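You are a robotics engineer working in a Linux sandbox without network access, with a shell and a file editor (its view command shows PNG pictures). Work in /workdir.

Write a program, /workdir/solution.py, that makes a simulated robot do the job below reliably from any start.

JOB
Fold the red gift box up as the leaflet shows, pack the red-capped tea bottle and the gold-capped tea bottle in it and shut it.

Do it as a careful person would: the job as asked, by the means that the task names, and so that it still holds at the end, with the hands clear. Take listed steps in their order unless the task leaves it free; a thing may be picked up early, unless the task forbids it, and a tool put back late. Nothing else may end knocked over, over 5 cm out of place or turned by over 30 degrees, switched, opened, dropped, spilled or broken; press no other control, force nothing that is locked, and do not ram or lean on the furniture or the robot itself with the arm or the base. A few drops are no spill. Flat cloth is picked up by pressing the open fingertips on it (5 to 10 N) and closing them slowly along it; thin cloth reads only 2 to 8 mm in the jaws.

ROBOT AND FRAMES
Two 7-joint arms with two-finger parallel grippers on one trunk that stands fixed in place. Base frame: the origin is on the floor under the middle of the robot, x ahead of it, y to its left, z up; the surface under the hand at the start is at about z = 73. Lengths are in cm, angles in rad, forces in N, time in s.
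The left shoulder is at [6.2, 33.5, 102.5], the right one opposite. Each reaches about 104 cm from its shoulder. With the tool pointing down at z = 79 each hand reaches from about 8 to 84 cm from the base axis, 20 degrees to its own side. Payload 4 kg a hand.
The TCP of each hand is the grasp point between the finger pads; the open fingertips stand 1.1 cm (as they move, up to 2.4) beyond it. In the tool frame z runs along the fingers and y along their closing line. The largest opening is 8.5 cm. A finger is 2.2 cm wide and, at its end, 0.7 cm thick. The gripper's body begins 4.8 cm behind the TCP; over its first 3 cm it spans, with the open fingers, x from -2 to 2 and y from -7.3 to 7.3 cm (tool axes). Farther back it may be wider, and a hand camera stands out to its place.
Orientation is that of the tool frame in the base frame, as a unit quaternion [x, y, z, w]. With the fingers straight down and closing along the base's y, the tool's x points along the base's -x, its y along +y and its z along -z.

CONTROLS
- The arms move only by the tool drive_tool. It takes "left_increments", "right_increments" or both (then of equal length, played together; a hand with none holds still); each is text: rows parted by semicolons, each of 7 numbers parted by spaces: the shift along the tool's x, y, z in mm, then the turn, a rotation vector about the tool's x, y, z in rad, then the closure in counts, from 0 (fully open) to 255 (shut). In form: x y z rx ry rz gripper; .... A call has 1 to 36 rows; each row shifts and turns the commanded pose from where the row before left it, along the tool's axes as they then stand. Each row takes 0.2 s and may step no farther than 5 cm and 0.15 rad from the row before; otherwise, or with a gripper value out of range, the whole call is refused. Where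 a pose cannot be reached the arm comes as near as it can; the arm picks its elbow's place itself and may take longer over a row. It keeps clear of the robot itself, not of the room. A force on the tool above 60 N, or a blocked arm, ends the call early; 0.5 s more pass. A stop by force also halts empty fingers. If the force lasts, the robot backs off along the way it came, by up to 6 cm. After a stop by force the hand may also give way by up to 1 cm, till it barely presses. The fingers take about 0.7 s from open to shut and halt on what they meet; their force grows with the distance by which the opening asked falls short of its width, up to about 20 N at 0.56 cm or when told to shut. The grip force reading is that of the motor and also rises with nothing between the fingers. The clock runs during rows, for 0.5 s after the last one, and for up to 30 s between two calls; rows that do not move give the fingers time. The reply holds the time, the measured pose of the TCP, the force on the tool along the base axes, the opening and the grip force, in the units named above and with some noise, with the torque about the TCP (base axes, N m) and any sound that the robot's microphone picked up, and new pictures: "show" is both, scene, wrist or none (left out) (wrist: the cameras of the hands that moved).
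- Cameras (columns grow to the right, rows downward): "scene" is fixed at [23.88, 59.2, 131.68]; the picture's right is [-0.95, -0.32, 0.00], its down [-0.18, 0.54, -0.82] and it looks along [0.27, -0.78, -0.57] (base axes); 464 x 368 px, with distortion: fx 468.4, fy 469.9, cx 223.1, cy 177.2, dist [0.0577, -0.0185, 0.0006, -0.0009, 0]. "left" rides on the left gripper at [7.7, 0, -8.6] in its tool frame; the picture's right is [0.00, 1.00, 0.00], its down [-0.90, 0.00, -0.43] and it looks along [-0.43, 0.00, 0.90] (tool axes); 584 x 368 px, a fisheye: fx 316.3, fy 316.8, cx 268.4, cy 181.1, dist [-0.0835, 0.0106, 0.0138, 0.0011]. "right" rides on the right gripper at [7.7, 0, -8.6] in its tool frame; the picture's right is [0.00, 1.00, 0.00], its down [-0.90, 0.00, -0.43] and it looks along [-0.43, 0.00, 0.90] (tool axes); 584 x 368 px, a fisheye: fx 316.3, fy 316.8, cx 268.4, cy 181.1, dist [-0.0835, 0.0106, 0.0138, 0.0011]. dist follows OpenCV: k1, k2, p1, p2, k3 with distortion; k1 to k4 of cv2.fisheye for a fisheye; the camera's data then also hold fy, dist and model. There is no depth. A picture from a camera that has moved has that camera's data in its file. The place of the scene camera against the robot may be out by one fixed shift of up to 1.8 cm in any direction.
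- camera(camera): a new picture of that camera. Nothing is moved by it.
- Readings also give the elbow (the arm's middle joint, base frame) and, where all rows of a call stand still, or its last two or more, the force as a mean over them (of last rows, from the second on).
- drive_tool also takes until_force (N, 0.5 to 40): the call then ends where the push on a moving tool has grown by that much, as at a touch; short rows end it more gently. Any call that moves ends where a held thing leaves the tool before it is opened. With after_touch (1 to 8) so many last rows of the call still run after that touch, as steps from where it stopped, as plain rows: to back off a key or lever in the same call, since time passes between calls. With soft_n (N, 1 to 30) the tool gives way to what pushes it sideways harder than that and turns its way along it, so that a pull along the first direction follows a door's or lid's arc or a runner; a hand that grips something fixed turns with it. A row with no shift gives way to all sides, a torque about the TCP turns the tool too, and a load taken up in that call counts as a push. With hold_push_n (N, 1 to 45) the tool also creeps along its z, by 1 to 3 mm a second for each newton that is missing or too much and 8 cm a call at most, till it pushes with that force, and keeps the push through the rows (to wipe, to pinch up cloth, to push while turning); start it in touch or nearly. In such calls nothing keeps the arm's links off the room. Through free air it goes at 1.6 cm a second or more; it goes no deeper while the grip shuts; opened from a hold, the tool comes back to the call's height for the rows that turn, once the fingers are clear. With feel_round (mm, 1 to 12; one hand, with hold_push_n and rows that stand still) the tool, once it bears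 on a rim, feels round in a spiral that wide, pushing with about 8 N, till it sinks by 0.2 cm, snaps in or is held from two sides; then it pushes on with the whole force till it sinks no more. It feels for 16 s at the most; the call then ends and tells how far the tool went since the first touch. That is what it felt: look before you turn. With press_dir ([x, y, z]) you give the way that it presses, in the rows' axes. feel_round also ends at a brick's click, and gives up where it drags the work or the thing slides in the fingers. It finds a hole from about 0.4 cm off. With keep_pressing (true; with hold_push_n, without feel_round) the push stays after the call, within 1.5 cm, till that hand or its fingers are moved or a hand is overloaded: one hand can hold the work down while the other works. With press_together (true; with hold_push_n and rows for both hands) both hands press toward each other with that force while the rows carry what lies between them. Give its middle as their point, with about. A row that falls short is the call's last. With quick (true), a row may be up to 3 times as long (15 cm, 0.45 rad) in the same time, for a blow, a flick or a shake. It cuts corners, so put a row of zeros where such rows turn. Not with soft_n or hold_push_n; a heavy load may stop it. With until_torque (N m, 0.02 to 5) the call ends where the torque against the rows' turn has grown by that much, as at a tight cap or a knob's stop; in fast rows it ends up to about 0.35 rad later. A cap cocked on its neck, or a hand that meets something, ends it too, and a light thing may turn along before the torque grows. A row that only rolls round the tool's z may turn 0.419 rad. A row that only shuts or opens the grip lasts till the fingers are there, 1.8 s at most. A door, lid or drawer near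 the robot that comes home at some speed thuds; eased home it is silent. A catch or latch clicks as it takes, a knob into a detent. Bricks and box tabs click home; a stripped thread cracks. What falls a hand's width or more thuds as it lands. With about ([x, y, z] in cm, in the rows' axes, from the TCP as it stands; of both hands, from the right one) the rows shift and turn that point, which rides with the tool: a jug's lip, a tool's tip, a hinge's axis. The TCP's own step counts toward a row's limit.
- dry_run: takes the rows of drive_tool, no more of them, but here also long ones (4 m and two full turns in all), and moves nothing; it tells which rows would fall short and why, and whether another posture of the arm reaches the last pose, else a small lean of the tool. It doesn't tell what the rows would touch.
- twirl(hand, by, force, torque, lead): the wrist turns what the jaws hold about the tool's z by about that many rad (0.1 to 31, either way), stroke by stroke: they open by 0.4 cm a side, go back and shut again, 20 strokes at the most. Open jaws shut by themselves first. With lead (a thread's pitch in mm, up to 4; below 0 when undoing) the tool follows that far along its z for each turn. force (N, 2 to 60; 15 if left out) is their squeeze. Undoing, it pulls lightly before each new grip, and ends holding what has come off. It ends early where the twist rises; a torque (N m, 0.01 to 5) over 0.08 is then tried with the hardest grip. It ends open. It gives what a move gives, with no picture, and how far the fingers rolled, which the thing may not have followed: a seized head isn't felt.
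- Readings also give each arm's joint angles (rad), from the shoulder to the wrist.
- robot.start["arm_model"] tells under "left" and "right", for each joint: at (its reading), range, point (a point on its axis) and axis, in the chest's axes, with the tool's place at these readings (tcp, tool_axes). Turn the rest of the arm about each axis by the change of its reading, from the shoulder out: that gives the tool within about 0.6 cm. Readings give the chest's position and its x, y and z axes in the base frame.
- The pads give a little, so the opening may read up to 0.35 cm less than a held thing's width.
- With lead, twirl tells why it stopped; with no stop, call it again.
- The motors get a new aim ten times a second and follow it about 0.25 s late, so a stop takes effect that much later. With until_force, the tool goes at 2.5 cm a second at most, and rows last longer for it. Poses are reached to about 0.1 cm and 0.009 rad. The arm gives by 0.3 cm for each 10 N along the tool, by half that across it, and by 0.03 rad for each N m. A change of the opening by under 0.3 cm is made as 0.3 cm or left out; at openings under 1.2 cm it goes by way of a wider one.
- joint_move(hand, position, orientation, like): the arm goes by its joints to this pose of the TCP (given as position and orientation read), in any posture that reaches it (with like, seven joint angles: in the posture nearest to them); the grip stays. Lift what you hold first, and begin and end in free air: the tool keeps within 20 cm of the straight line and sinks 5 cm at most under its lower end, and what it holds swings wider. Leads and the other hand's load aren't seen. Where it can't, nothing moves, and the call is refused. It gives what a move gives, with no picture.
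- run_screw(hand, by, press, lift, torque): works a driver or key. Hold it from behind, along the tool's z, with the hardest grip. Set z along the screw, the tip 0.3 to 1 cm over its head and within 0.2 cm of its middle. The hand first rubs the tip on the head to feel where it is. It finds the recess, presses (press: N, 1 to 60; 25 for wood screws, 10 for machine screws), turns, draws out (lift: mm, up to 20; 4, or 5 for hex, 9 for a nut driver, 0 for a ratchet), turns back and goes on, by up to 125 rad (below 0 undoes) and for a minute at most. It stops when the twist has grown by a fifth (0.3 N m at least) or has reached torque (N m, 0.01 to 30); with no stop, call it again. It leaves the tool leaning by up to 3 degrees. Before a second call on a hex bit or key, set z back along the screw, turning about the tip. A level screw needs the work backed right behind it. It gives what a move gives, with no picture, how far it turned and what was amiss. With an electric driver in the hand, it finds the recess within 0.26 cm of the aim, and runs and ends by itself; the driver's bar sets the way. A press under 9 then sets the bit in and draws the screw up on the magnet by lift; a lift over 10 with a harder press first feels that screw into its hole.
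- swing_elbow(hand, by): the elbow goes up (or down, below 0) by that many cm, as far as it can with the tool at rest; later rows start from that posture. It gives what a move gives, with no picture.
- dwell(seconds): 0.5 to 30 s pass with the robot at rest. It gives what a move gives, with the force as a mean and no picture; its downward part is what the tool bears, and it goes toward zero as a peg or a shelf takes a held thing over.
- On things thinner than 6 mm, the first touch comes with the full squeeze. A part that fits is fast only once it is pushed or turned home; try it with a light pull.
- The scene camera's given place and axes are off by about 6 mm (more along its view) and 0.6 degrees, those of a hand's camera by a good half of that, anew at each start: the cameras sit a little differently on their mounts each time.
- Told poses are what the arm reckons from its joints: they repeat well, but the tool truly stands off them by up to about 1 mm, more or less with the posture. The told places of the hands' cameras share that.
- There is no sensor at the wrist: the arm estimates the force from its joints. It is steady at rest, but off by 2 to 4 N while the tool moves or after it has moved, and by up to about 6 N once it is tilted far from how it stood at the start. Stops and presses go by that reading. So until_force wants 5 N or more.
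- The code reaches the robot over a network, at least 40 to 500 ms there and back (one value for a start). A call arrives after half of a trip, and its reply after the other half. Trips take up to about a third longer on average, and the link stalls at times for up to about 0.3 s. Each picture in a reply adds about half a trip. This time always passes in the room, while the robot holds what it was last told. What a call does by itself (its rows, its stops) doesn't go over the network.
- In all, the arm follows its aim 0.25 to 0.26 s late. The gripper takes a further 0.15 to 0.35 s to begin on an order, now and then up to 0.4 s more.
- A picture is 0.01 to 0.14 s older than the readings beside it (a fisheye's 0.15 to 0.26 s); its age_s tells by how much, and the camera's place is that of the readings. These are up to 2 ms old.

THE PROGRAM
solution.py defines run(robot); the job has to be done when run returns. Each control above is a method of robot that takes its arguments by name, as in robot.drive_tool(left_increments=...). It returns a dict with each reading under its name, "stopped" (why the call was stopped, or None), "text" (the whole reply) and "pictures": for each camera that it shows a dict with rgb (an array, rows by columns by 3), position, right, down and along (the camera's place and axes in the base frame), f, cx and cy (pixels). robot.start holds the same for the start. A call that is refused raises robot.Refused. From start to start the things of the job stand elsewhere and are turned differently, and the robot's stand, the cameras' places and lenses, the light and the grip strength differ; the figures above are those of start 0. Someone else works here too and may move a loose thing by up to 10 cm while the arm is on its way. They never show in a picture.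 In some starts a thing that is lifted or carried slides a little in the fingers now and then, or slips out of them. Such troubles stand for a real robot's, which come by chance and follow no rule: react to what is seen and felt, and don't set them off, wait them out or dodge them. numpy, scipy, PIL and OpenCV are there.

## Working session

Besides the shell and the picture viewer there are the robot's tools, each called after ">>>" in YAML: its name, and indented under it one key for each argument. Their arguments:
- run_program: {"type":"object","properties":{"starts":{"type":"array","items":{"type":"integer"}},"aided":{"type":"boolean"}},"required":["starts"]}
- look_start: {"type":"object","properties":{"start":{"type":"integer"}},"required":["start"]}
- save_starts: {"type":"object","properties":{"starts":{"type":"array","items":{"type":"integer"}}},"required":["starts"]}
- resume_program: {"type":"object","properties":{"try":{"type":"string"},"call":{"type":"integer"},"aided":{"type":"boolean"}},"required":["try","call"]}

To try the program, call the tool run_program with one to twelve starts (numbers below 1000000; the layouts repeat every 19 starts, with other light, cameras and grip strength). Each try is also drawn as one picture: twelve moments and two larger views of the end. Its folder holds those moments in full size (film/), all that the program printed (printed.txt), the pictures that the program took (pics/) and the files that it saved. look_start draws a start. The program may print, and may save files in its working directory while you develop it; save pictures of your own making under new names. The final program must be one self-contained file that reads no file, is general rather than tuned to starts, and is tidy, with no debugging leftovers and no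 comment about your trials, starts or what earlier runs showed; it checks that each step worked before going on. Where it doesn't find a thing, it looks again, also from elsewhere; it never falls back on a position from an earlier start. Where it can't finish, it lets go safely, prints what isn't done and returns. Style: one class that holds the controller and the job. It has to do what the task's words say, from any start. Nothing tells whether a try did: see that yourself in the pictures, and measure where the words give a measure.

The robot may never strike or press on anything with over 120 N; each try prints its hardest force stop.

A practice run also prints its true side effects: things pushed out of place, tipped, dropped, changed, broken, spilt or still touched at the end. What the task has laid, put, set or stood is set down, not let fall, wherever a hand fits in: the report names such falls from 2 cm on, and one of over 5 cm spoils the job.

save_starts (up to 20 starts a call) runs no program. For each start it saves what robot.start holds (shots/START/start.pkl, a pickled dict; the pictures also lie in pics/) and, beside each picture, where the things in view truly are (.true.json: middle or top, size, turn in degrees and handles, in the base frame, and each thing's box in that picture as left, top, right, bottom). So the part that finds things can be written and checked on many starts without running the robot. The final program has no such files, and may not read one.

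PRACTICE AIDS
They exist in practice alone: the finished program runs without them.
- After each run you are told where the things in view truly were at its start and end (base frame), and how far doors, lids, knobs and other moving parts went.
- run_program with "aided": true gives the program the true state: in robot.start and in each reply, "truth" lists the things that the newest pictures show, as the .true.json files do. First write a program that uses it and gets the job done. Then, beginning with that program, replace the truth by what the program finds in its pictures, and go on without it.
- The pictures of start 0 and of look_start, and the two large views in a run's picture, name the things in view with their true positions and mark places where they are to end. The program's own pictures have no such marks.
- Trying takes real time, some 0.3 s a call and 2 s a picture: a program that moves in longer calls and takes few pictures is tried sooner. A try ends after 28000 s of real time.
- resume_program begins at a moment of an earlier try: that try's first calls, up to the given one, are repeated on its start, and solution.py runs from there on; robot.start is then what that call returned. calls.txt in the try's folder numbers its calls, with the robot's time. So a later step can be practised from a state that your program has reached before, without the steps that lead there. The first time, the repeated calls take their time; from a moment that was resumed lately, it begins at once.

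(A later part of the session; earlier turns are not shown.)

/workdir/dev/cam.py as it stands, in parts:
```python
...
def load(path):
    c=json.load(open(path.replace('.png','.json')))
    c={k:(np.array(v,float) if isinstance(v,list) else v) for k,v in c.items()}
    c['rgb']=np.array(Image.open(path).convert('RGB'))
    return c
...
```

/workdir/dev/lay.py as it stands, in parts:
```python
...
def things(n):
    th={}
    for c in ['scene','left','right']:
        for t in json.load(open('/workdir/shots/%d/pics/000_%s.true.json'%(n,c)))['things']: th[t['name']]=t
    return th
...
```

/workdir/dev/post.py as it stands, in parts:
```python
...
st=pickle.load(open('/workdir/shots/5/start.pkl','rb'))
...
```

View /workdir/pics/m.png

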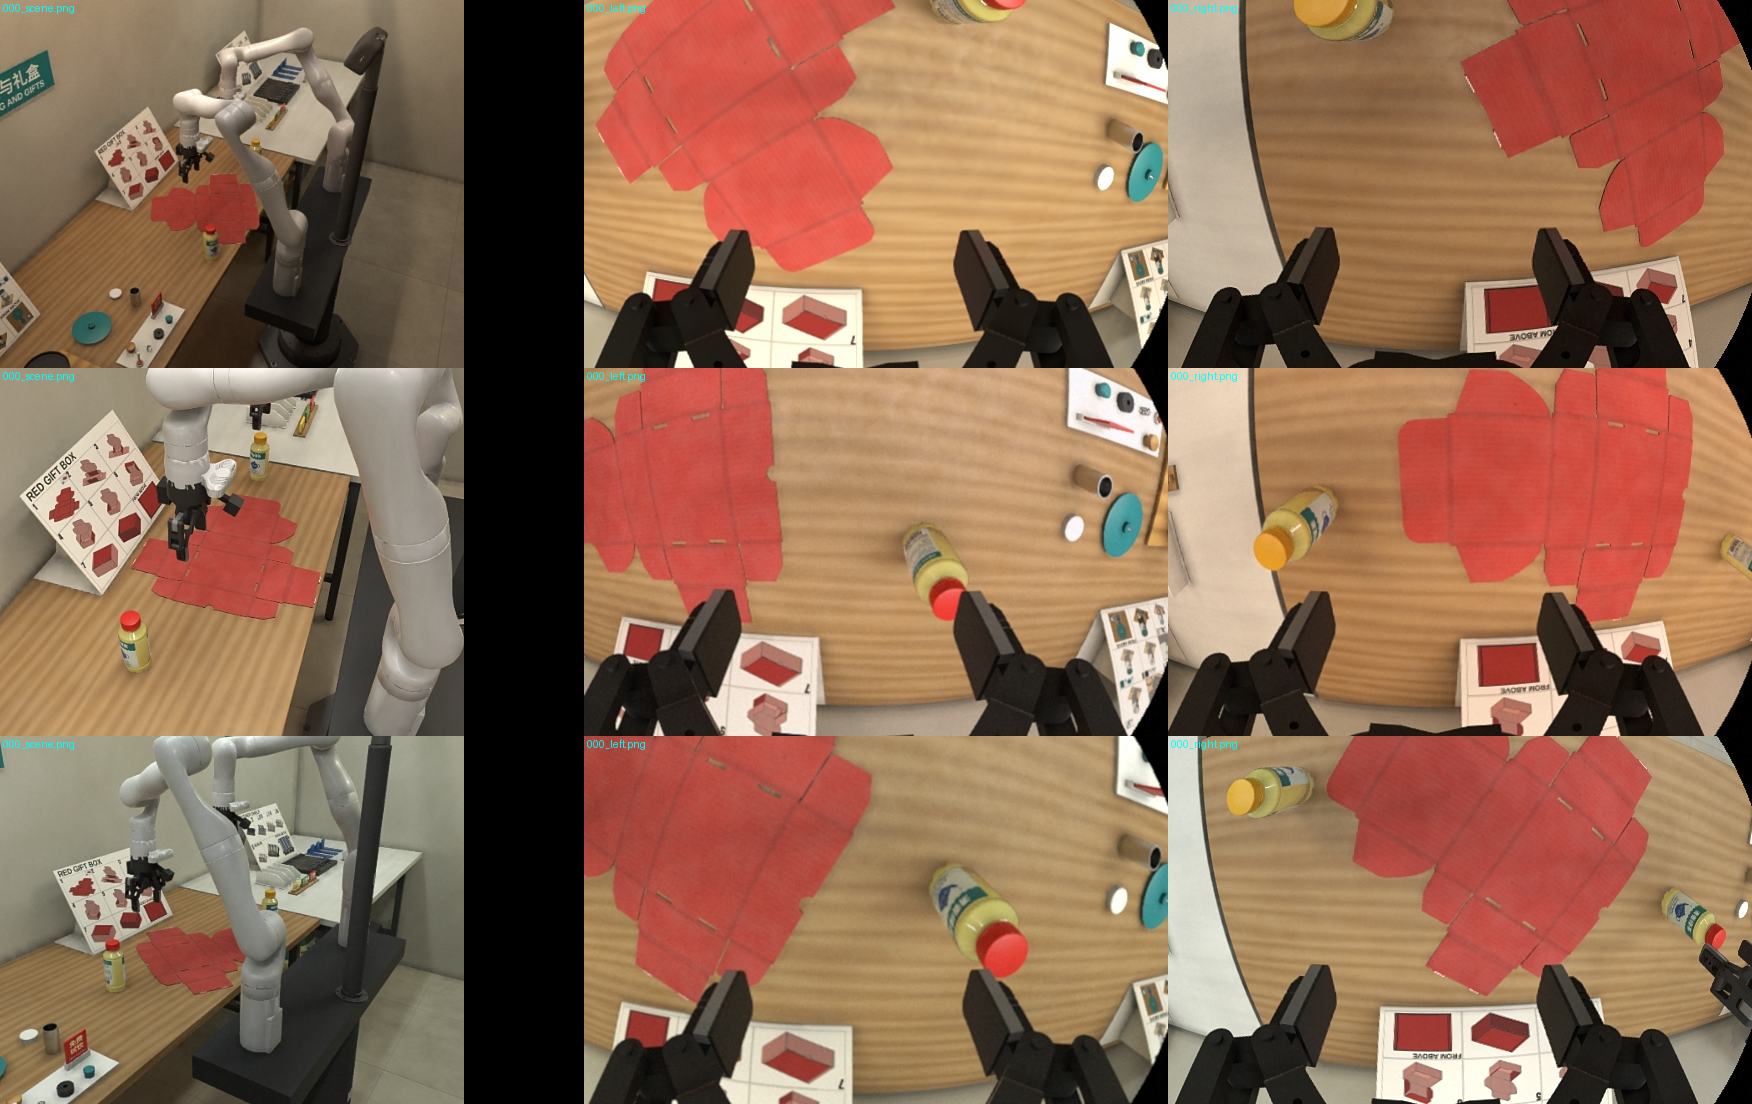

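View /workdir/pics/lay.png

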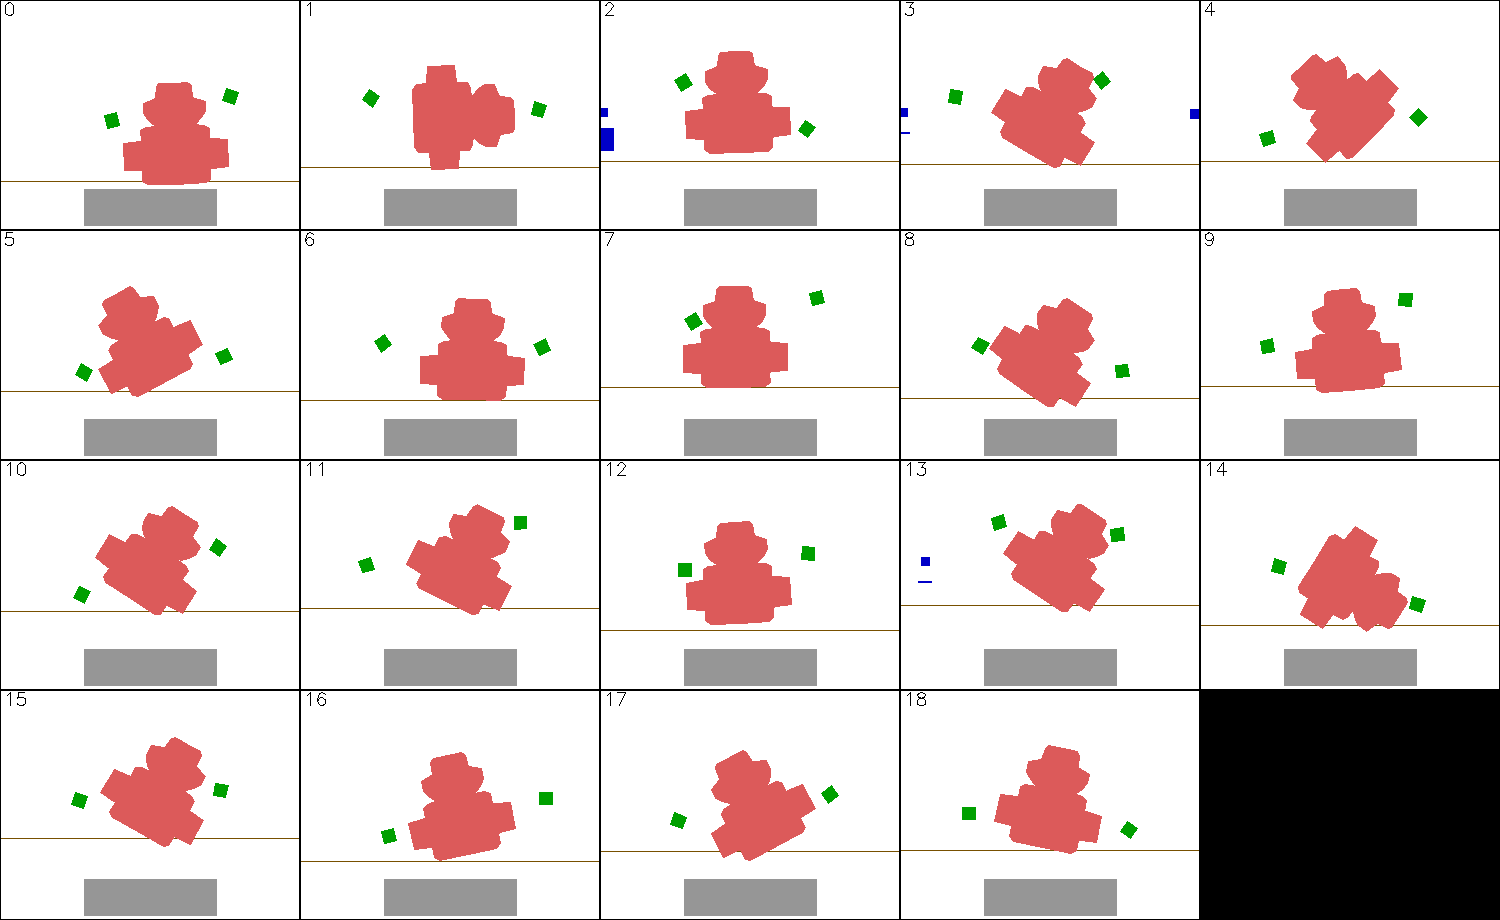

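```bash
cd /workdir; python3 - <<'E'
import sys; sys.path.insert(0,'dev')
from lay import *
import pickle
for n in range(19):
    th=things(n); st=pickle.load(open('shots/%d/start.pkl'%n,'rb'))
    print(n,th['red gift box']['foot_top_z'],th['red gift box']['size'],th['red-capped tea bottle']['size'],th['gold-capped tea bottle']['size'],np.round(st['left_position']),np.round(st['right_position']),st['chest position'])
print(st.keys()); print({k:(v if k!='rgb' else v.shape) for k,v in st['pictures']['left'].items()})
E
cat dev/post.py dev/kin.py; cat /tmp/b.py
```

```text
0 [73.0, 73.3] [19.2, 13.4, 0.3] [5.8, 5.6, 14.6] [5.8, 5.6, 14.6] [ 45.   8. 105.] [ 50. -37. 102.] [0.0, -0.01, 102.47]
1 [73.0, 73.3] [19.2, 13.4, 0.3] [5.8, 5.6, 14.6] [5.8, 5.6, 14.6] [ 48.  26. 103.] [ 48. -25. 102.] [0.01, -0.0, 102.49]
2 [73.0, 73.3] [19.2, 13.4, 0.3] [5.8, 5.6, 14.6] [5.8, 5.6, 14.6] [37. 68. 96.] [ 52. -16. 100.] [0.01, -0.01, 102.48]
3 [73.0, 73.3] [19.2, 13.4, 0.3] [5.8, 5.6, 14.6] [5.8, 5.6, 14.6] [52. 32. 98.] [ 44. -62. 100.] [-0.02, 0.01, 102.5]
4 [73.0, 73.3] [19.2, 13.4, 0.3] [5.8, 5.6, 14.6] [5.8, 5.6, 14.6] [51. 20. 99.] [ 49. -23. 102.] [-0.01, -0.02, 102.5]
5 [73.0, 73.3] [19.2, 13.4, 0.3] [5.8, 5.6, 14.6] [5.8, 5.6, 14.6] [ 51.  19. 101.] [ 56. -26.  97.] [-0.01, 0.01, 102.48]
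6 [73.0, 73.3] [19.2, 13.4, 0.3] [5.8, 5.6, 14.6] [5.8, 5.6, 14.6] [ 44.  13. 106.] [ 49. -39. 100.] [0.0, -0.01, 102.48]
7 [73.0, 73.3] [19.2, 13.4, 0.3] [5.8, 5.6, 14.6] [5.8, 5.6, 14.6] [ 48.  26. 106.] [ 52. -16. 100.] [-0.01, 0.01, 102.47]
8 [73.0, 73.3] [19.2, 13.4, 0.3] [5.8, 5.6, 14.6] [5.8, 5.6, 14.6] [ 50.  22. 102.] [ 51. -20.  97.] [0.01, -0.01, 102.48]
9 [73.0, 73.3] [19.2, 13.4, 0.3] [5.8, 5.6, 14.6] [5.8, 5.6, 14.6] [ 49.  24. 106.] [ 42. -63.  98.] [0.01, -0.0, 102.48]
10 [73.0, 73.3] [19.2, 13.4, 0.3] [5.8, 5.6, 14.6] [5.8, 5.6, 14.6] [ 51.  26. 101.] [ 52. -15. 103.] [0.01, -0.01, 102.48]
11 [73.0, 73.3] [19.2, 13.4, 0.3] [5.8, 5.6, 14.6] [5.8, 5.6, 14.6] [52. 18. 98.] [ 39. -66. 104.] [0.01, -0.01, 102.5]
12 [73.0, 73.3] [19.2, 13.4, 0.3] [5.8, 5.6, 14.6] [5.8, 5.6, 14.6] [54. 32. 99.] [ 53. -12.  98.] [0.01, -0.01, 102.48]
13 [73.0, 73.3] [19.2, 13.4, 0.3] [5.8, 5.6, 14.6] [5.8, 5.6, 14.6] [50. 21. 99.] [ 30. -58. 107.] [0.0, 0.02, 102.5]
14 [73.0, 73.3] [19.2, 13.4, 0.3] [5.8, 5.6, 14.6] [5.8, 5.6, 14.6] [50. 21. 97.] [ 45. -11. 106.] [0.01, 0.01, 102.47]
15 [73.0, 73.3] [19.2, 13.4, 0.3] [5.8, 5.6, 14.6] [5.8, 5.6, 14.6] [ 52.  17. 100.] [ 47. -27. 104.] [-0.01, 0.0, 102.48]
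16 [73.0, 73.3] [19.2, 13.4, 0.3] [5.8, 5.6, 14.6] [5.8, 5.6, 14.6] [ 44.  12. 106.] [ 45. -31. 106.] [-0.02, 0.0, 102.47]
17 [73.0, 73.3] [19.2, 13.4, 0.3] [5.8, 5.6, 14.6] [5.8, 5.6, 14.6] [52. 15. 97.] [ 49. -23. 105.] [-0.0, -0.0, 102.48]
18 [73.0, 73.3] [19.2, 13.4, 0.3] [5.8, 5.6, 14.6] [5.8, 5.6, 14.6] [ 50.  21. 100.] [ 48. -25. 107.] [-0.01, -0.02, 102.48]
dict_keys(['stopped', 'text', 'clock', 'left_position', 'left_orientation', 'left_contact_force', 'left_wrist_torque', 'left_opening', 'left_finger_force', 'left_joint angles', 'left_elbow', 'right_position', 'right_orientation', 'right_contact_force', 'right_wrist_torque', 'right_opening', 'right_finger_force', 'right_joint angles', 'right_elbow', 'chest position', 'chest axes', 'pictures', 'arm_model'])
{'position': array([ 42.36,  21.  , 108.39]), 'right': array([-1.2e-03,  1.0e+00,  4.0e-04]), 'down': array([9.024e-01, 9.000e-04, 4.308e-01]), 'along': array([ 4.308e-01,  8.000e-04, -9.024e-01]), 'f': 316.3, 'cx': 268.4, 'cy': 181.1, 'fy': 316.8, 'dist': array([-0.0835,  0.0106,  0.0138,  0.0011]), 'model': 'fisheye', 'age_s': 0.23, 'rgb': (368, 584, 3)}
"""kinematic replay of the job's steps: posture margins only"""
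import sys,pickle; sys.path.insert(0,'/workdir/dev')
import lib0; from lib0 import *; lib0.log=lambda *a:None; log=lib0.log
from kin import Arm
exec(open('/workdir/dev/job.py').read())
st=pickle.load(open('/workdir/shots/5/start.pkl','rb'))
class Kin:
    def __init__(s,box):
        s.arm={h:Arm(st,h) for h in HANDS}; s.box=box; s.q={h:np.array(st[h+'_joint angles']) for h in HANDS}; s.g={h:0 for h in HANDS}
        s.cmd={h:(np.array(st[h+'_position']),Rot.from_quat(st[h+'_orientation']).as_matrix()) for h in HANDS}; s.start=s.reply(); s.tr={h:[] for h in HANDS}
    def reply(s):
        r={'stopped':None,'clock':0,'text':'click click','pictures':{'scene':None},'truth':[{'name':'red gift box','centre':[*s.box[:2],73],'yaw':s.box[2],'tilt':0}]}
        for h in HANDS:
            r[h+'_position']=list(s.cmd[h][0]); r[h+'_orientation']=list(Rot.from_matrix(s.cmd[h][1]).as_quat()); r[h+'_opening']=8.52*(1-s.g[h]/255); r[h+'_contact_force']=[0,0,0]; r[h+'_joint angles']=s.q[h]; r[h+'_elbow']=0
        return r
    def camera(s,camera): return s.reply()
    def dwell(s,seconds): return s.reply()
    def joint_move(s,hand,position,orientation,like):
        p,R=np.array(position),Rot.from_quat(orientation).as_matrix(); A=s.arm[hand]
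        q,e=A.ik(p,R,like,pref=np.array(like),it=150); s.q[hand],e=A.ik(p,R,q); s.cmd[hand]=(p,R); return s.reply()
    def drive_tool(s,left_increments=None,right_increments=None,**kw):
        for h,t in zip(HANDS,(left_increments,right_increments)):
            for r in (t.split(';') if t else []):
                r=np.array(r.split(),float); p,R=s.cmd[h]; s.cmd[h]=(p+R@r[:3]/10,R@Rot.from_rotvec(r[3:6]).as_matrix()); s.g[h]=r[6]
                s.q[h],e=s.arm[h].ik(*s.cmd[h],s.q[h],it=15); P=s.arm[h].fk(s.q[h])[2]; s.tr[h].append(np.r_[s.q[h],P[3],P[5],e])
        return s.reply()
    def report(s,tag):
        for h in HANDS:
            if s.tr[h]:
                T=np.array(s.tr[h]); s.tr[h]=[]
                print('%-8s %s j2 %.2f..%.2f j4<%.2f j6 %.2f..%.2f |j5|<%.1f j7 %.1f..%.1f elbow x>%.0f |y| %.0f..%.0f z>%.0f wrist x>%.0f r>%.0f z>%.0f err %.1f'%(tag,h[0],T[:,1].min(),T[:,1].max(),T[:,3].max(),T[:,5].min(),T[:,5].max(),abs(T[:,4]).max(),T[:,6].min(),T[:,6].max(),T[:,7].min(),abs(T[:,8]).min(),abs(T[:,8]).max(),T[:,9].min(),T[:,10].min(),np.hypot(T[:,10],T[:,11]).min(),T[:,12].min(),T[:,13].max()))
def reset(j,like):
    for h,sg in (('left',1),('right',-1)):
        R=framex(DOWN,[1,0,0]); p=np.array([45,30*sg,105.])
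        j.last=j.r.joint_move(hand=h,position=list(p),orientation=list(Rot.from_matrix(R).as_quat()),like=like); j.cmd[h]=(p,R)
exec(open(sys.argv[1]).read())
import numpy as np
from scipy.spatial.transform import Rotation as Rot
def rv2m(a,t):
    x,y,z=a; c,s=np.cos(t),np.sin(t); C=1-c
    return np.array([[c+x*x*C,x*y*C-z*s,x*z*C+y*s],[y*x*C+z*s,c+y*y*C,y*z*C-x*s],[z*x*C-y*s,z*y*C+x*s,c+z*z*C]])
class Arm:
    def __init__(s,start,h):
        m=start['arm_model'][h]; C=np.array(start['chest axes'],float).T; c=np.array(start['chest position'],float)
        s.at=np.array(m['at']); s.rng=np.array(m['range']); s.pt=np.array(m['point'])@C.T+c
        s.ax=np.array(m['axis'])@C.T; s.ax/=np.linalg.norm(s.ax,axis=1,keepdims=True)
        s.tcp=C@np.array(m['tcp'])+c; s.R=Rot.from_matrix(C@np.array(m['tool_axes']).T).as_matrix()
    def fk(s,q):
        R=np.eye(3); t=np.zeros(3); P=[];A=[]
        for i in range(7):
            P.append(R@s.pt[i]+t); A.append(R@s.ax[i])
            M=rv2m(s.ax[i],q[i]-s.at[i]); t=t+R@(s.pt[i]-M@s.pt[i]); R=R@M
        return R@s.tcp+t,R@s.R,np.array(P),np.array(A)
    def ik(s,p,R,q0,pref=None,it=60,k=.1):
        q=np.array(q0,float)
        for _ in range(it):
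            a,Ra,P,A=s.fk(q); e=np.r_[(p-a)/20,Rot.from_matrix(R@Ra.T).as_rotvec()]
            J=np.vstack([np.cross(A,a-P).T/20,A.T]); Ji=J.T@np.linalg.inv(J@J.T+1e-3*np.eye(6))
            d=Ji@e
            if pref is not None: d+=(np.eye(7)-np.linalg.pinv(J)@J)@(pref-q)*k
            d*=min(1,.3/max(1e-9,np.abs(d).max())); q=np.clip(q+d,s.rng[:,0],s.rng[:,1])
            if np.abs(d).max()<1e-4: break
        a,Ra,P,A=s.fk(q)
        return q,np.linalg.norm(p-a)+20*Rot.from_matrix(R@Ra.T).magnitude()
Job.home=lambda s,*h:None
for like in ([-.2,.4,-.4,1.5,.15,1.3,-.5],[-.6,.7,-.8,1.55,.5,1.3,-.5],[-.9,1.0,-1.2,1.6,.9,1.3,-.5]):
    print(like)
    r=Kin((50,0,-90)); j=Job(r); j.truebox(); reset(j,like)
    j.brace(); r.report('brace'); reset(j,like); j.flip('right'); r.report('flip'); reset(j,like); j.roll(1); r.report('roll');  reset(j,like); j.second(); r.report('second')
```

```bash
cd /workdir; cat runs/*/log.txt runs/*/printed.txt 2>/dev/null | grep '^ *!' | sed -E 's/-?[0-9]+(\.[0-9]+)?/N/g' | sort | uniq -c | sort -rn | cut -c1-330 | head -40; cat runs/045_start5/log.txt | cut -c1-170 | head -70
```

```text
     37    ! hardest press of base, trunk or arm so far: N N
     23    ! stops so far: N, the hardest at N N
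     18    ! the left upper arm leant on something, up to N N
      7    ! stopped in row N (right hand): the force on the tool passed its limit at N N (the readings are from after the stop); the commanded pose is now the measured one
      6    ! right hand out of reach, approached as far as the arm can: row N (row N: joint N, N at its end (N is at the shoulder); short by N cm and N rad)
      5    ! the left wrist leant on something, up to N N
      4    ! heard: click, click
      3    ! stopped in row N (right hand): the force on the tool changed by as much as was asked; the commanded pose now lies on the row's line, as far along as the tool got
      3    ! right hand out of reach, approached as far as the arm can: row N (row N: the arm would meet the robot's body; short by N cm and N rad)
      2    ! stopped in row N (right hand): the held thing left the tool; the commanded pose is now the measured one
      2    ! stopped in row N (left hand): the arm was blocked (hand on something outside); the commanded pose is now the measured one
      1    ! stopped in row N (left hand): the held thing left the tool; the commanded pose is now the measured one
      1    ! stopped in row N (left hand): the force on the tool passed its limit at N N (the readings are from after the stop); the commanded pose is now the measured one
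      1    ! right hand out of reach, approached as far as the arm can: row N (row N: joint N at its end (N is at the shoulder); short by N cm and N rad)
      1    ! left hand out of reach, approached as far as the arm can: row N (row N: joint N at its end (N is at the shoulder); short by N cm and N rad)
      1    ! heard: thud
[1 579s] start L(-30.5 -5.4 30.2) F(-0 -1 1) o6.3 R(20.1 -4.5 17.9) F(1 1 0) o4.0 | @50.4,-0.4,-90 Rbear=90 Rfear=90 Rin=90 Rout=90 Rtop=90 Rwing=94 bwall=91 fwall=90 lid
   joints [-0.375, 0.255, -0.578, 1.595, 0.143, 1.333, -0.225] [-0.44, 0.672, -1.189, 1.772, -2.454, -1.162, 2.171] [15.32, 37.41, 143.29] [28.91, -44.79, 135.79]
   home right [-0.8   0.55 -1.41  1.59 -2.6  -1.47  2.5 ] -> [-0.428, 0.265, -0.649, 1.599, 0.162, 1.33, -0.241]
   joints [-0.375, 0.257, -0.579, 1.599, 0.143, 1.332, -0.218] [-0.428, 0.265, -0.649, 1.599, 0.162, 1.33, -0.241] [15.4, 37.41, 143.31] [15.41, -38.01, 143.2]
[10 607s] hold R(-11.9 0.1 0.2) F(8 -4 23) o7.3 | @50.5,-0.4,-90 Lbear=87 Lfear=86 Lwing=93
   joints [-0.007, 0.48, -0.215, 1.698, 0.117, 0.977, -1.813] [0.677, 1.052, -0.183, 1.14, 0.147, 0.932, -2.423] [25.31, 33.7, 139.91] [34.8, -10.48, 123.41]
[13 613s] nudge L(-24.6 -0.1 0.3) F(-14 -0 0) | Lin=1.3 Ltop=1.3
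[14 614s] off L(-25.5 -0.1 0.4) F(-1 -1 3) | 
[15 617s] push L(-24.5 -0.0 -0.0) F(-19 1 6) | @50.5,-0.5,-90
[16 620s] lift20 L(-23.9 -0.0 2.5) F(-16 0 5) | Lin=13 Ltop=11
[17 623s] lift40 L(-21.9 -0.1 4.5) F(-4 -1 3) | Lin=40 Ltop=14
[19 631s] over L(-14.8 -0.1 5.4) F(1 -2 3) | Lin=104 Ltop=12
[20 636s] rest L(-27.9 -0.0 15.8) F(-1 -2 0) | Lin=59 Ltop=2.8
[25 647s] hold R(3.5 0.1 0.5) F(7 -4 29) o5.3 | 
[28 660s] over L(-11.6 -0.0 1.8) F(1 -1 2) | @50.6,-0.5,-90 Lin=155 Ltop=10
[29 662s] rest L(-19.5 -0.0 3.1) F(-0 -2 -1) | Lin=91 Ltop=3.0
[30 666s] push L(-18.1 0.0 0.1) F(-15 -4 4) | Lin=104
[31 670s] 42 L(-15.8 0.0 5.3) F(-10 -1 10) | Lfear=87 Lin=95 Lout=45 Ltop=4.2
[33 677s] up L(-12.3 -0.0 7.2) F(-5 -4 16) | Lbear=89 Lfear=89 Lin=93 Lout=77 Ltop=3.7
[34 680s] rest L(-25.0 -0.0 9.1) F(-1 -2 0) | Lbear=87 Lfear=88 Ltop=2.7
[41 695s] hold R(9.2 -0.0 7.0) F(4 -4 21) | 
[42 698s] open L(-10.7 0.4 7.1) F(0 -4 -0) | Lout=46
[43 701s] 90 L(-6.9 -0.5 7.7) F(-0 -3 0) | Lbear=90 Lfear=90 Lout=87
   joints [-0.525, 1.084, -0.967, 2.101, -0.216, -0.065, 0.414] [-0.026, 0.719, -0.428, 1.775, -0.115, 0.588, -1.768] [37.5, 52.21, 122.61] [33.47, -34.31, 134.3]
[44 702s] roll90 L(-7.4 -0.3 6.3) F(-0 -4 -0) o6.0 | Lout=88
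[45 704s] roll105 L(-7.4 -0.2 5.4) F(-1 -2 -0) o5.3 | Lin=107
[46 705s] roll120 L(-7.6 -0.1 4.7) F(0 -2 0) o4.4 | Lin=121 Lout=90
[47 706s] roll135 L(-8.1 0.1 4.2) F(0 -3 3) o3.5 | Lin=134
[48 708s] roll150 L(-8.4 0.3 3.9) F(-0 -3 2) o2.6 | Lin=140
[49 709s] roll170 L(-8.7 0.3 3.7) F(3 -4 7) o2.0 | Lin=135
[50 711s] squeeze L(-9.2 0.2 3.3) F(1 -6 8) o1.1 | Lin=125
[51 713s] pull L(-9.3 0.3 3.2) F(-5 -12 29) o0.9 | Lin=121
[52 716s] wide L(-9.1 0.2 2.2) F(-1 -7 10) o1.6 | Lin=116
[53 718s] op0.90 L(-9.2 0.2 2.2) F(-0 -6 9) o1.1 | Lin=121
[54 720s] press L(-9.2 0.2 2.2) F(-2 -10 27) o1.1 | Lin=116
[55 721s] press L(-9.2 0.2 2.1) F(-5 -12 39) o1.1 | Lin=109
   ! heard: click, click
[57 726s] press L(-9.1 0.3 1.9) F(-9 -18 52) o1.1 | Lin=88
[58 727s] ease L(-9.2 0.4 2.0) F(-0 -4 5) o1.0 | @50.7,-0.6,-91
[59 729s] open L(-9.3 0.7 2.7) F(1 -2 0) o4.0 | @50.8,-0.5,-91
[60 732s] done L(-20.1 -3.9 17.9) F(-0 -1 1) o4.0 | 
[62 733s] second side L(-20.0 -4.5 17.8) F(0 -2 0) o4.0 R(9.4 0.0 19.0) F(1 -0 -1) | Ltop=91
```

```bash
cd /workdir; cat runs/044_start5/log.txt | cut -c1-170 | head -80; cat runs/046_start5/log.txt | cut -c1-200
```

```text
[1 474s] start L(-3.5 -0.2 14.7) F(2 -2 0) o5.0 R(20.1 -6.2 20.0) F(1 0 1) | @50.3,-0.2,-90 Lbear=87 Lfear=88 Lwing=93 Rbear=90 Rfear=89 Rin=92 Rwing=94 bwall=66 fwall=70
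   home left [-0.06  0.21 -0.17  1.61  0.04  1.32 -0.11] -> [-0.412, 0.265, -0.627, 1.592, 0.155, 1.339, -0.234]
   home right [-0.82  0.64 -1.54  1.59  0.64  1.52 -0.74] -> [-0.421, 0.267, -0.639, 1.593, 0.161, 1.337, -0.237]
[7 493s] back L(-7.0 0.4 7.5) F(1 -6 15) o6.3 | @50.3,-0.5,-91 bwall=92
[9 498s] front R(-5.9 -7.7 5.5) F(3 -2 -1) | fwall=91
[10 500s] brace L(-7.0 0.4 7.0) F(2 -2 27) o6.3 | 
[12 502s] braced L(-7.3 0.2 7.0) F(2 -2 27) o6.3 R(6.0 -13.8 16.0) F(2 -0 0) | 
   joints [-0.853, 1.766, -1.204, 1.815, 0.112, 0.442, 1.868] [1.407, 0.878, 0.866, 2.299, 0.066, -0.719, -0.775] [32.5, 64.79, 94.88] [12.11, -0.91, 129.0]
[14 513s] flip R(-1.0 12.8 7.1) F(-0 -1 4) | @50.4,-0.5,-91 Lfear=87 lid=-93 tuck=99
[15 520s] over R(-1.0 12.7 6.8) F(0 2 4) | lid=-97
[16 525s] rest R(14.0 -6.1 20.0) F(0 2 1) | Rtop=2.3 lid=-60
   home right [ 0.19  0.2   0.14  1.62 -0.03  1.32 -0.04] -> [-0.394, 0.26, -0.607, 1.597, 0.154, 1.33, -0.232]
[20 534s] open R(10.8 0.5 7.1) F(2 0 -1) | @50.3,-0.5,-91 Rout=45
[21 536s] 90 R(6.9 -0.5 7.6) F(4 0 -0) | Rout=86
   joints [-0.853, 1.761, -1.204, 1.817, 0.112, 0.442, 1.866] [-0.552, 1.08, -0.972, 2.131, -0.23, -0.087, 0.421] [32.49, 64.77, 95.11] [37.01, -52.99, 122.8]
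[22 538s] roll90 R(7.3 -0.3 6.2) F(4 0 2) o6.0 | Rout=88
[23 540s] roll105 R(7.3 -0.2 5.4) F(4 -2 3) o5.3 | Rfear=90 Rin=105 Rout=90 Rtop=4.4
[24 541s] roll120 R(7.6 0.0 4.7) F(4 -1 2) o4.3 | Rin=120 Rtop=5.9
[25 543s] roll135 R(8.0 0.2 4.2) F(2 0 3) o3.5 | Rin=132 Rtop=7.3
[27 547s] roll150 R(8.4 0.4 3.7) F(2 1 2) o2.7 | @50.4,-0.5,-91 Lbear=88 Rin=139 Rtop=12
[28 549s] roll170 R(8.7 0.4 3.6) F(1 -1 7) o1.9 | Rin=134 Rtop=29
[29 550s] squeeze R(9.2 0.4 3.4) F(2 -2 8) o1.2 | Lbear=87 Rin=128 Rtop=47
[30 552s] pull R(9.3 0.5 3.2) F(6 -9 30) o0.9 | Lfear=86 Rin=122 Rtop=58
[31 554s] wide R(9.0 0.4 2.2) F(1 -3 12) o1.6 | Rin=117 Rtop=56
[32 556s] op0.90 R(9.2 0.5 2.2) F(3 -3 13) o1.1 | @50.4,-0.5,-90 Rin=122
[33 558s] press R(9.2 0.6 2.2) F(6 -6 30) o1.1 | Rin=120 Rtop=58
[34 560s] press R(9.2 0.6 2.1) F(9 -9 43) o1.1 | @50.5,-0.5,-90 Rin=108 Rtop=70
   ! heard: click, click
[37 567s] press R(9.1 0.8 1.9) F(9 -7 52) o1.1 | @50.5,-0.3,-90 Lbear=89 Rin=90 Rtop=91 bwall=91 fwall=90
[38 568s] ease R(9.1 0.7 1.9) F(0 2 6) o1.0 | 
[39 570s] open R(9.3 0.6 2.8) F(1 -1 1) o4.0 | @50.4,-0.4,-90 Rtop=90
[40 574s] done R(20.0 -4.1 17.9) F(1 1 2) o4.0 | 
[1 733s] start L(-20.0 -4.5 17.8) F(0 -2 0) o4.0 R(9.4 0.0 18.9) F(0 0 -1) | @50.8,-0.5,-91 Lfear=90 Lin=89 Lout=90 Ltop=91 Lwing=93 Rfear=90 Rin=90 Rout=90 Rtop=90 Rwing=94 lid=-58 tuck=99
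   home left [-0.81  0.53 -1.39  1.59 -2.62 -1.45  2.52] -> [-0.407, 0.264, -0.627, 1.597, 0.162, 1.332, -0.241]
[7 757s] cap R(42.4 10.0 12.6) F(1 2 1) o4.0 | 
[8 763s] carried R(5.0 0.5 13.5) F(1 1 -2) o4.0 | bwall=90 fwall=90
[9 764s] down R(5.0 0.4 13.0) F(1 1 1) o4.0 | 
[11 766s] stood R(5.0 0.5 21.0) F(0 2 1) o6.0 | 
   joints [-0.407, 0.264, -0.627, 1.597, 0.162, 1.332, -0.241] [-0.829, 1.991, -1.529, 1.735, 0.464, 0.651, 1.515] [15.5, 37.79, 143.2] [31.3, -62.3, 85.89]
[13 773s] cap R(4.0 0.4 14.4) F(2 -0 -1) o3.9 | 
[14 776s] tip30 R(-2.6 0.4 13.8) F(2 -0 -2) o3.9 | Lbear=90
      red-tle [-43.76   8.54   7.3 ] t0 goldtle [1.59 0.33 8.4 ] t30 goldcap [-1.81  0.47 14.3 ] t30
[15 778s] tip60 R(-6.9 1.3 9.4) F(2 0 -3) o3.9 | 
      red-tle [-43.76   8.54   7.3 ] t0 goldtle [-0.62  1.09  6.7 ] t59 goldcap [-6.42  1.29 10.2 ] t59
[16 780s] tip80 R(-6.8 2.6 4.9) F(2 1 -1) o3.9 | 
      red-tle [-43.76   8.54   7.3 ] t0 goldtle [0.06 2.3  4.5 ] t79 goldcap [-6.64  2.48  5.8 ] t79
[17 782s] tip90 R(-6.8 3.1 2.2) F(1 0 4) o3.9 | 
      red-tle [-43.76   8.54   7.3 ] t0 goldtle [0.05 2.8  3.1 ] t90 goldcap [-6.85  2.88  3.2 ] t90
[18 784s] open R(-6.7 3.1 2.3) F(1 2 2) o4.6 | 
[20 786s] laid R(-6.7 -0.5 15.7) F(1 1 -1) o4.6 | 
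      red-tle [-43.76   8.54   7.3 ] t0 goldtle [0.05 3.1  3.1 ] t90 goldcap [-6.86  3.18  3.  ] t90
   joints [-0.407, 0.264, -0.625, 1.597, 0.162, 1.332, -0.241] [0.6, 0.696, -0.401, 1.408, 0.56, 0.983, 0.372] [15.5, 37.79, 143.2] [28.4, -18.31, 134.9]
[23 794s] cap L(-43.8 8.6 12.7) F(-0 -0 2) o4.0 | 
[24 801s] carried L(4.9 -3.2 13.6) F(0 -2 -3) o4.0 | 
[25 802s] down L(4.9 -3.2 13.0) F(0 -0 -2) o4.0 | 
[27 804s] stood L(4.9 -3.2 21.1) F(-1 -1 0) o6.0 | 
   joints [-0.339, 0.25, -0.527, 1.595, 0.126, 1.332, -0.204] [-0.593, 1.365, -0.695, 1.873, -1.084, 0.942, 2.864] [15.29, 36.9, 143.29] [39.7, -56.5, 111.5]
[30 815s] cap R(4.0 -3.3 14.4) F(1 1 0) o3.9 | 
[31 817s] tip30 R(-2.5 -3.2 13.9) F(3 0 -4) o3.9 | 
      red-tle [ 1.56 -3.17  8.4 ] t29 goldtle [0.05 3.1  3.1 ] t90 red cap [-1.84 -3.23 14.3 ] t30 goldcap [-6.86  3.18  3.  ] t90
[32 820s] tip60 R(-6.8 -3.3 9.3) F(3 -0 -3) o3.9 | 
      red-tle [-0.54 -3.31  6.6 ] t59 goldtle [0.05 3.1  3.1 ] t90 red cap [-6.44 -3.21 10.1 ] t60 goldcap [-6.86  3.18  3.  ] t90
[33 822s] tip80 R(-6.7 -3.3 4.9) F(1 2 -2) o3.9 | 
      red-tle [ 0.16 -3.2   4.4 ] t79 goldtle [0.05 3.1  3.1 ] t90 red cap [-6.55 -3.11  5.7 ] t79 goldcap [-6.86  3.18  3.  ] t90
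[34 823s] tip90 R(-6.7 -3.4 2.3) F(0 1 3) o3.9 | 
      red-tle [ 0.16 -3.3   3.1 ] t90 goldtle [0.05 3.1  3.1 ] t90 goldcap [-6.86  3.18  3.  ] t90
[35 825s] open R(-6.7 -3.4 2.4) F(1 1 1) o4.6 | @50.7,-0.5,-91
[37 827s] laid R(-6.6 0.4 15.6) F(0 2 1) o4.6 | 
      red-tle [ 0.16 -3.5   3.1 ] t90 goldtle [0.04 3.2  3.1 ] t90 goldcap [-6.86  3.28  3.  ] t90
   joints [-0.339, 0.25, -0.527, 1.595, 0.126, 1.332, -0.204] [0.675, 1.002, 0.161, 0.717, -0.281, 1.655, 0.99] [15.29, 36.9, 143.29] [34.1, -11.21, 125.1]
   home right [ 0.61  0.23  0.69  1.62 -0.15  1.34  0.1 ] -> [-0.407, 0.267, -0.623, 1.592, 0.157, 1.339, -0.236]
[40 835s] end L(-30.3 -6.2 30.1) F(-0 -1 2) o6.0 R(29.6 -5.2 29.8) F(0 2 1) o4.6 | 
```

```bash
cd /workdir; ls runs/046_start5 runs/046_start5/pics | head -60; head -c 600 runs/046_start5/calls.txt; tail -5 runs/046_start5/calls.txt | cut -c1-150; grep -l "leant" runs/*/log.txt runs/*/printed.txt; df -h . | tail -1; du -sh runs; python3 -c "
import pickle
st=pickle.load(open('shots/5/start.pkl','rb')); print(st['arm_model']['left']['range'])"
```

```text
runs/046_start5:
calls.txt
film
film.png
log.txt
pics
printed.txt
solution.py

runs/046_start5/pics:
334_scene.json
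334_scene.png
335_scene.json
335_scene.png
339_scene.json
339_scene.png
348_scene.json
348_scene.png
349_scene.json
349_scene.png
350_scene.json
350_scene.png
351_scene.json
351_scene.png
354_scene.json
354_scene.png
365_scene.json
365_scene.png
366_scene.json
366_scene.png
367_scene.json
367_scene.png
368_scene.json
368_scene.png
371_scene.json
371_scene.png
374_scene.json
374_scene.png
1 8.8 s joint_move
2 17.6 s joint_move
3 20.6 s drive_tool
4 22.4 s drive_tool
5 24.1 s drive_tool
6 26.9 s drive_tool
7 29.5 s drive_tool
8 30.9 s drive_tool
9 32.0 s drive_tool
10 34.4 s drive_tool
11 36.2 s drive_tool
12 37.8 s drive_tool
13 40.2 s drive_tool
14 43.2 s drive_tool
15 49.8 s dwell
16 53.1 s drive_tool
17 57.3 s drive_tool
18 57.4 s camera
19 57.5 s camera
20 60.5 s drive_tool
21 62.1 s drive_tool
22 66.1 s drive_tool
23 67.2 s drive_tool
24 68.8 s drive_tool
25 71.0 s drive_tool
26 71.0 s camera
27 73.7 s drive_tool
28 76.0 s drive_tool
29 79.7 s drive_tool
30 80.9 s drive_to312 827.4 s drive_tool
313 827.5 s camera
314 830.5 s drive_tool
315 834.7 s joint_move
316 834.8 s camera
runs/013_start6/log.txt
runs/039_start5/log.txt
/dev/vda        252G  1.7G   80G   3% /
246M	runs
[[-3.05433, 3.05433], [-2.19911, 2.19911], [-3.05433, 3.05433], [0.03491, 2.53073], [-3.05433, 3.05433], [-2.04204, 2.04204], [-3.05433, 3.05433]]
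```

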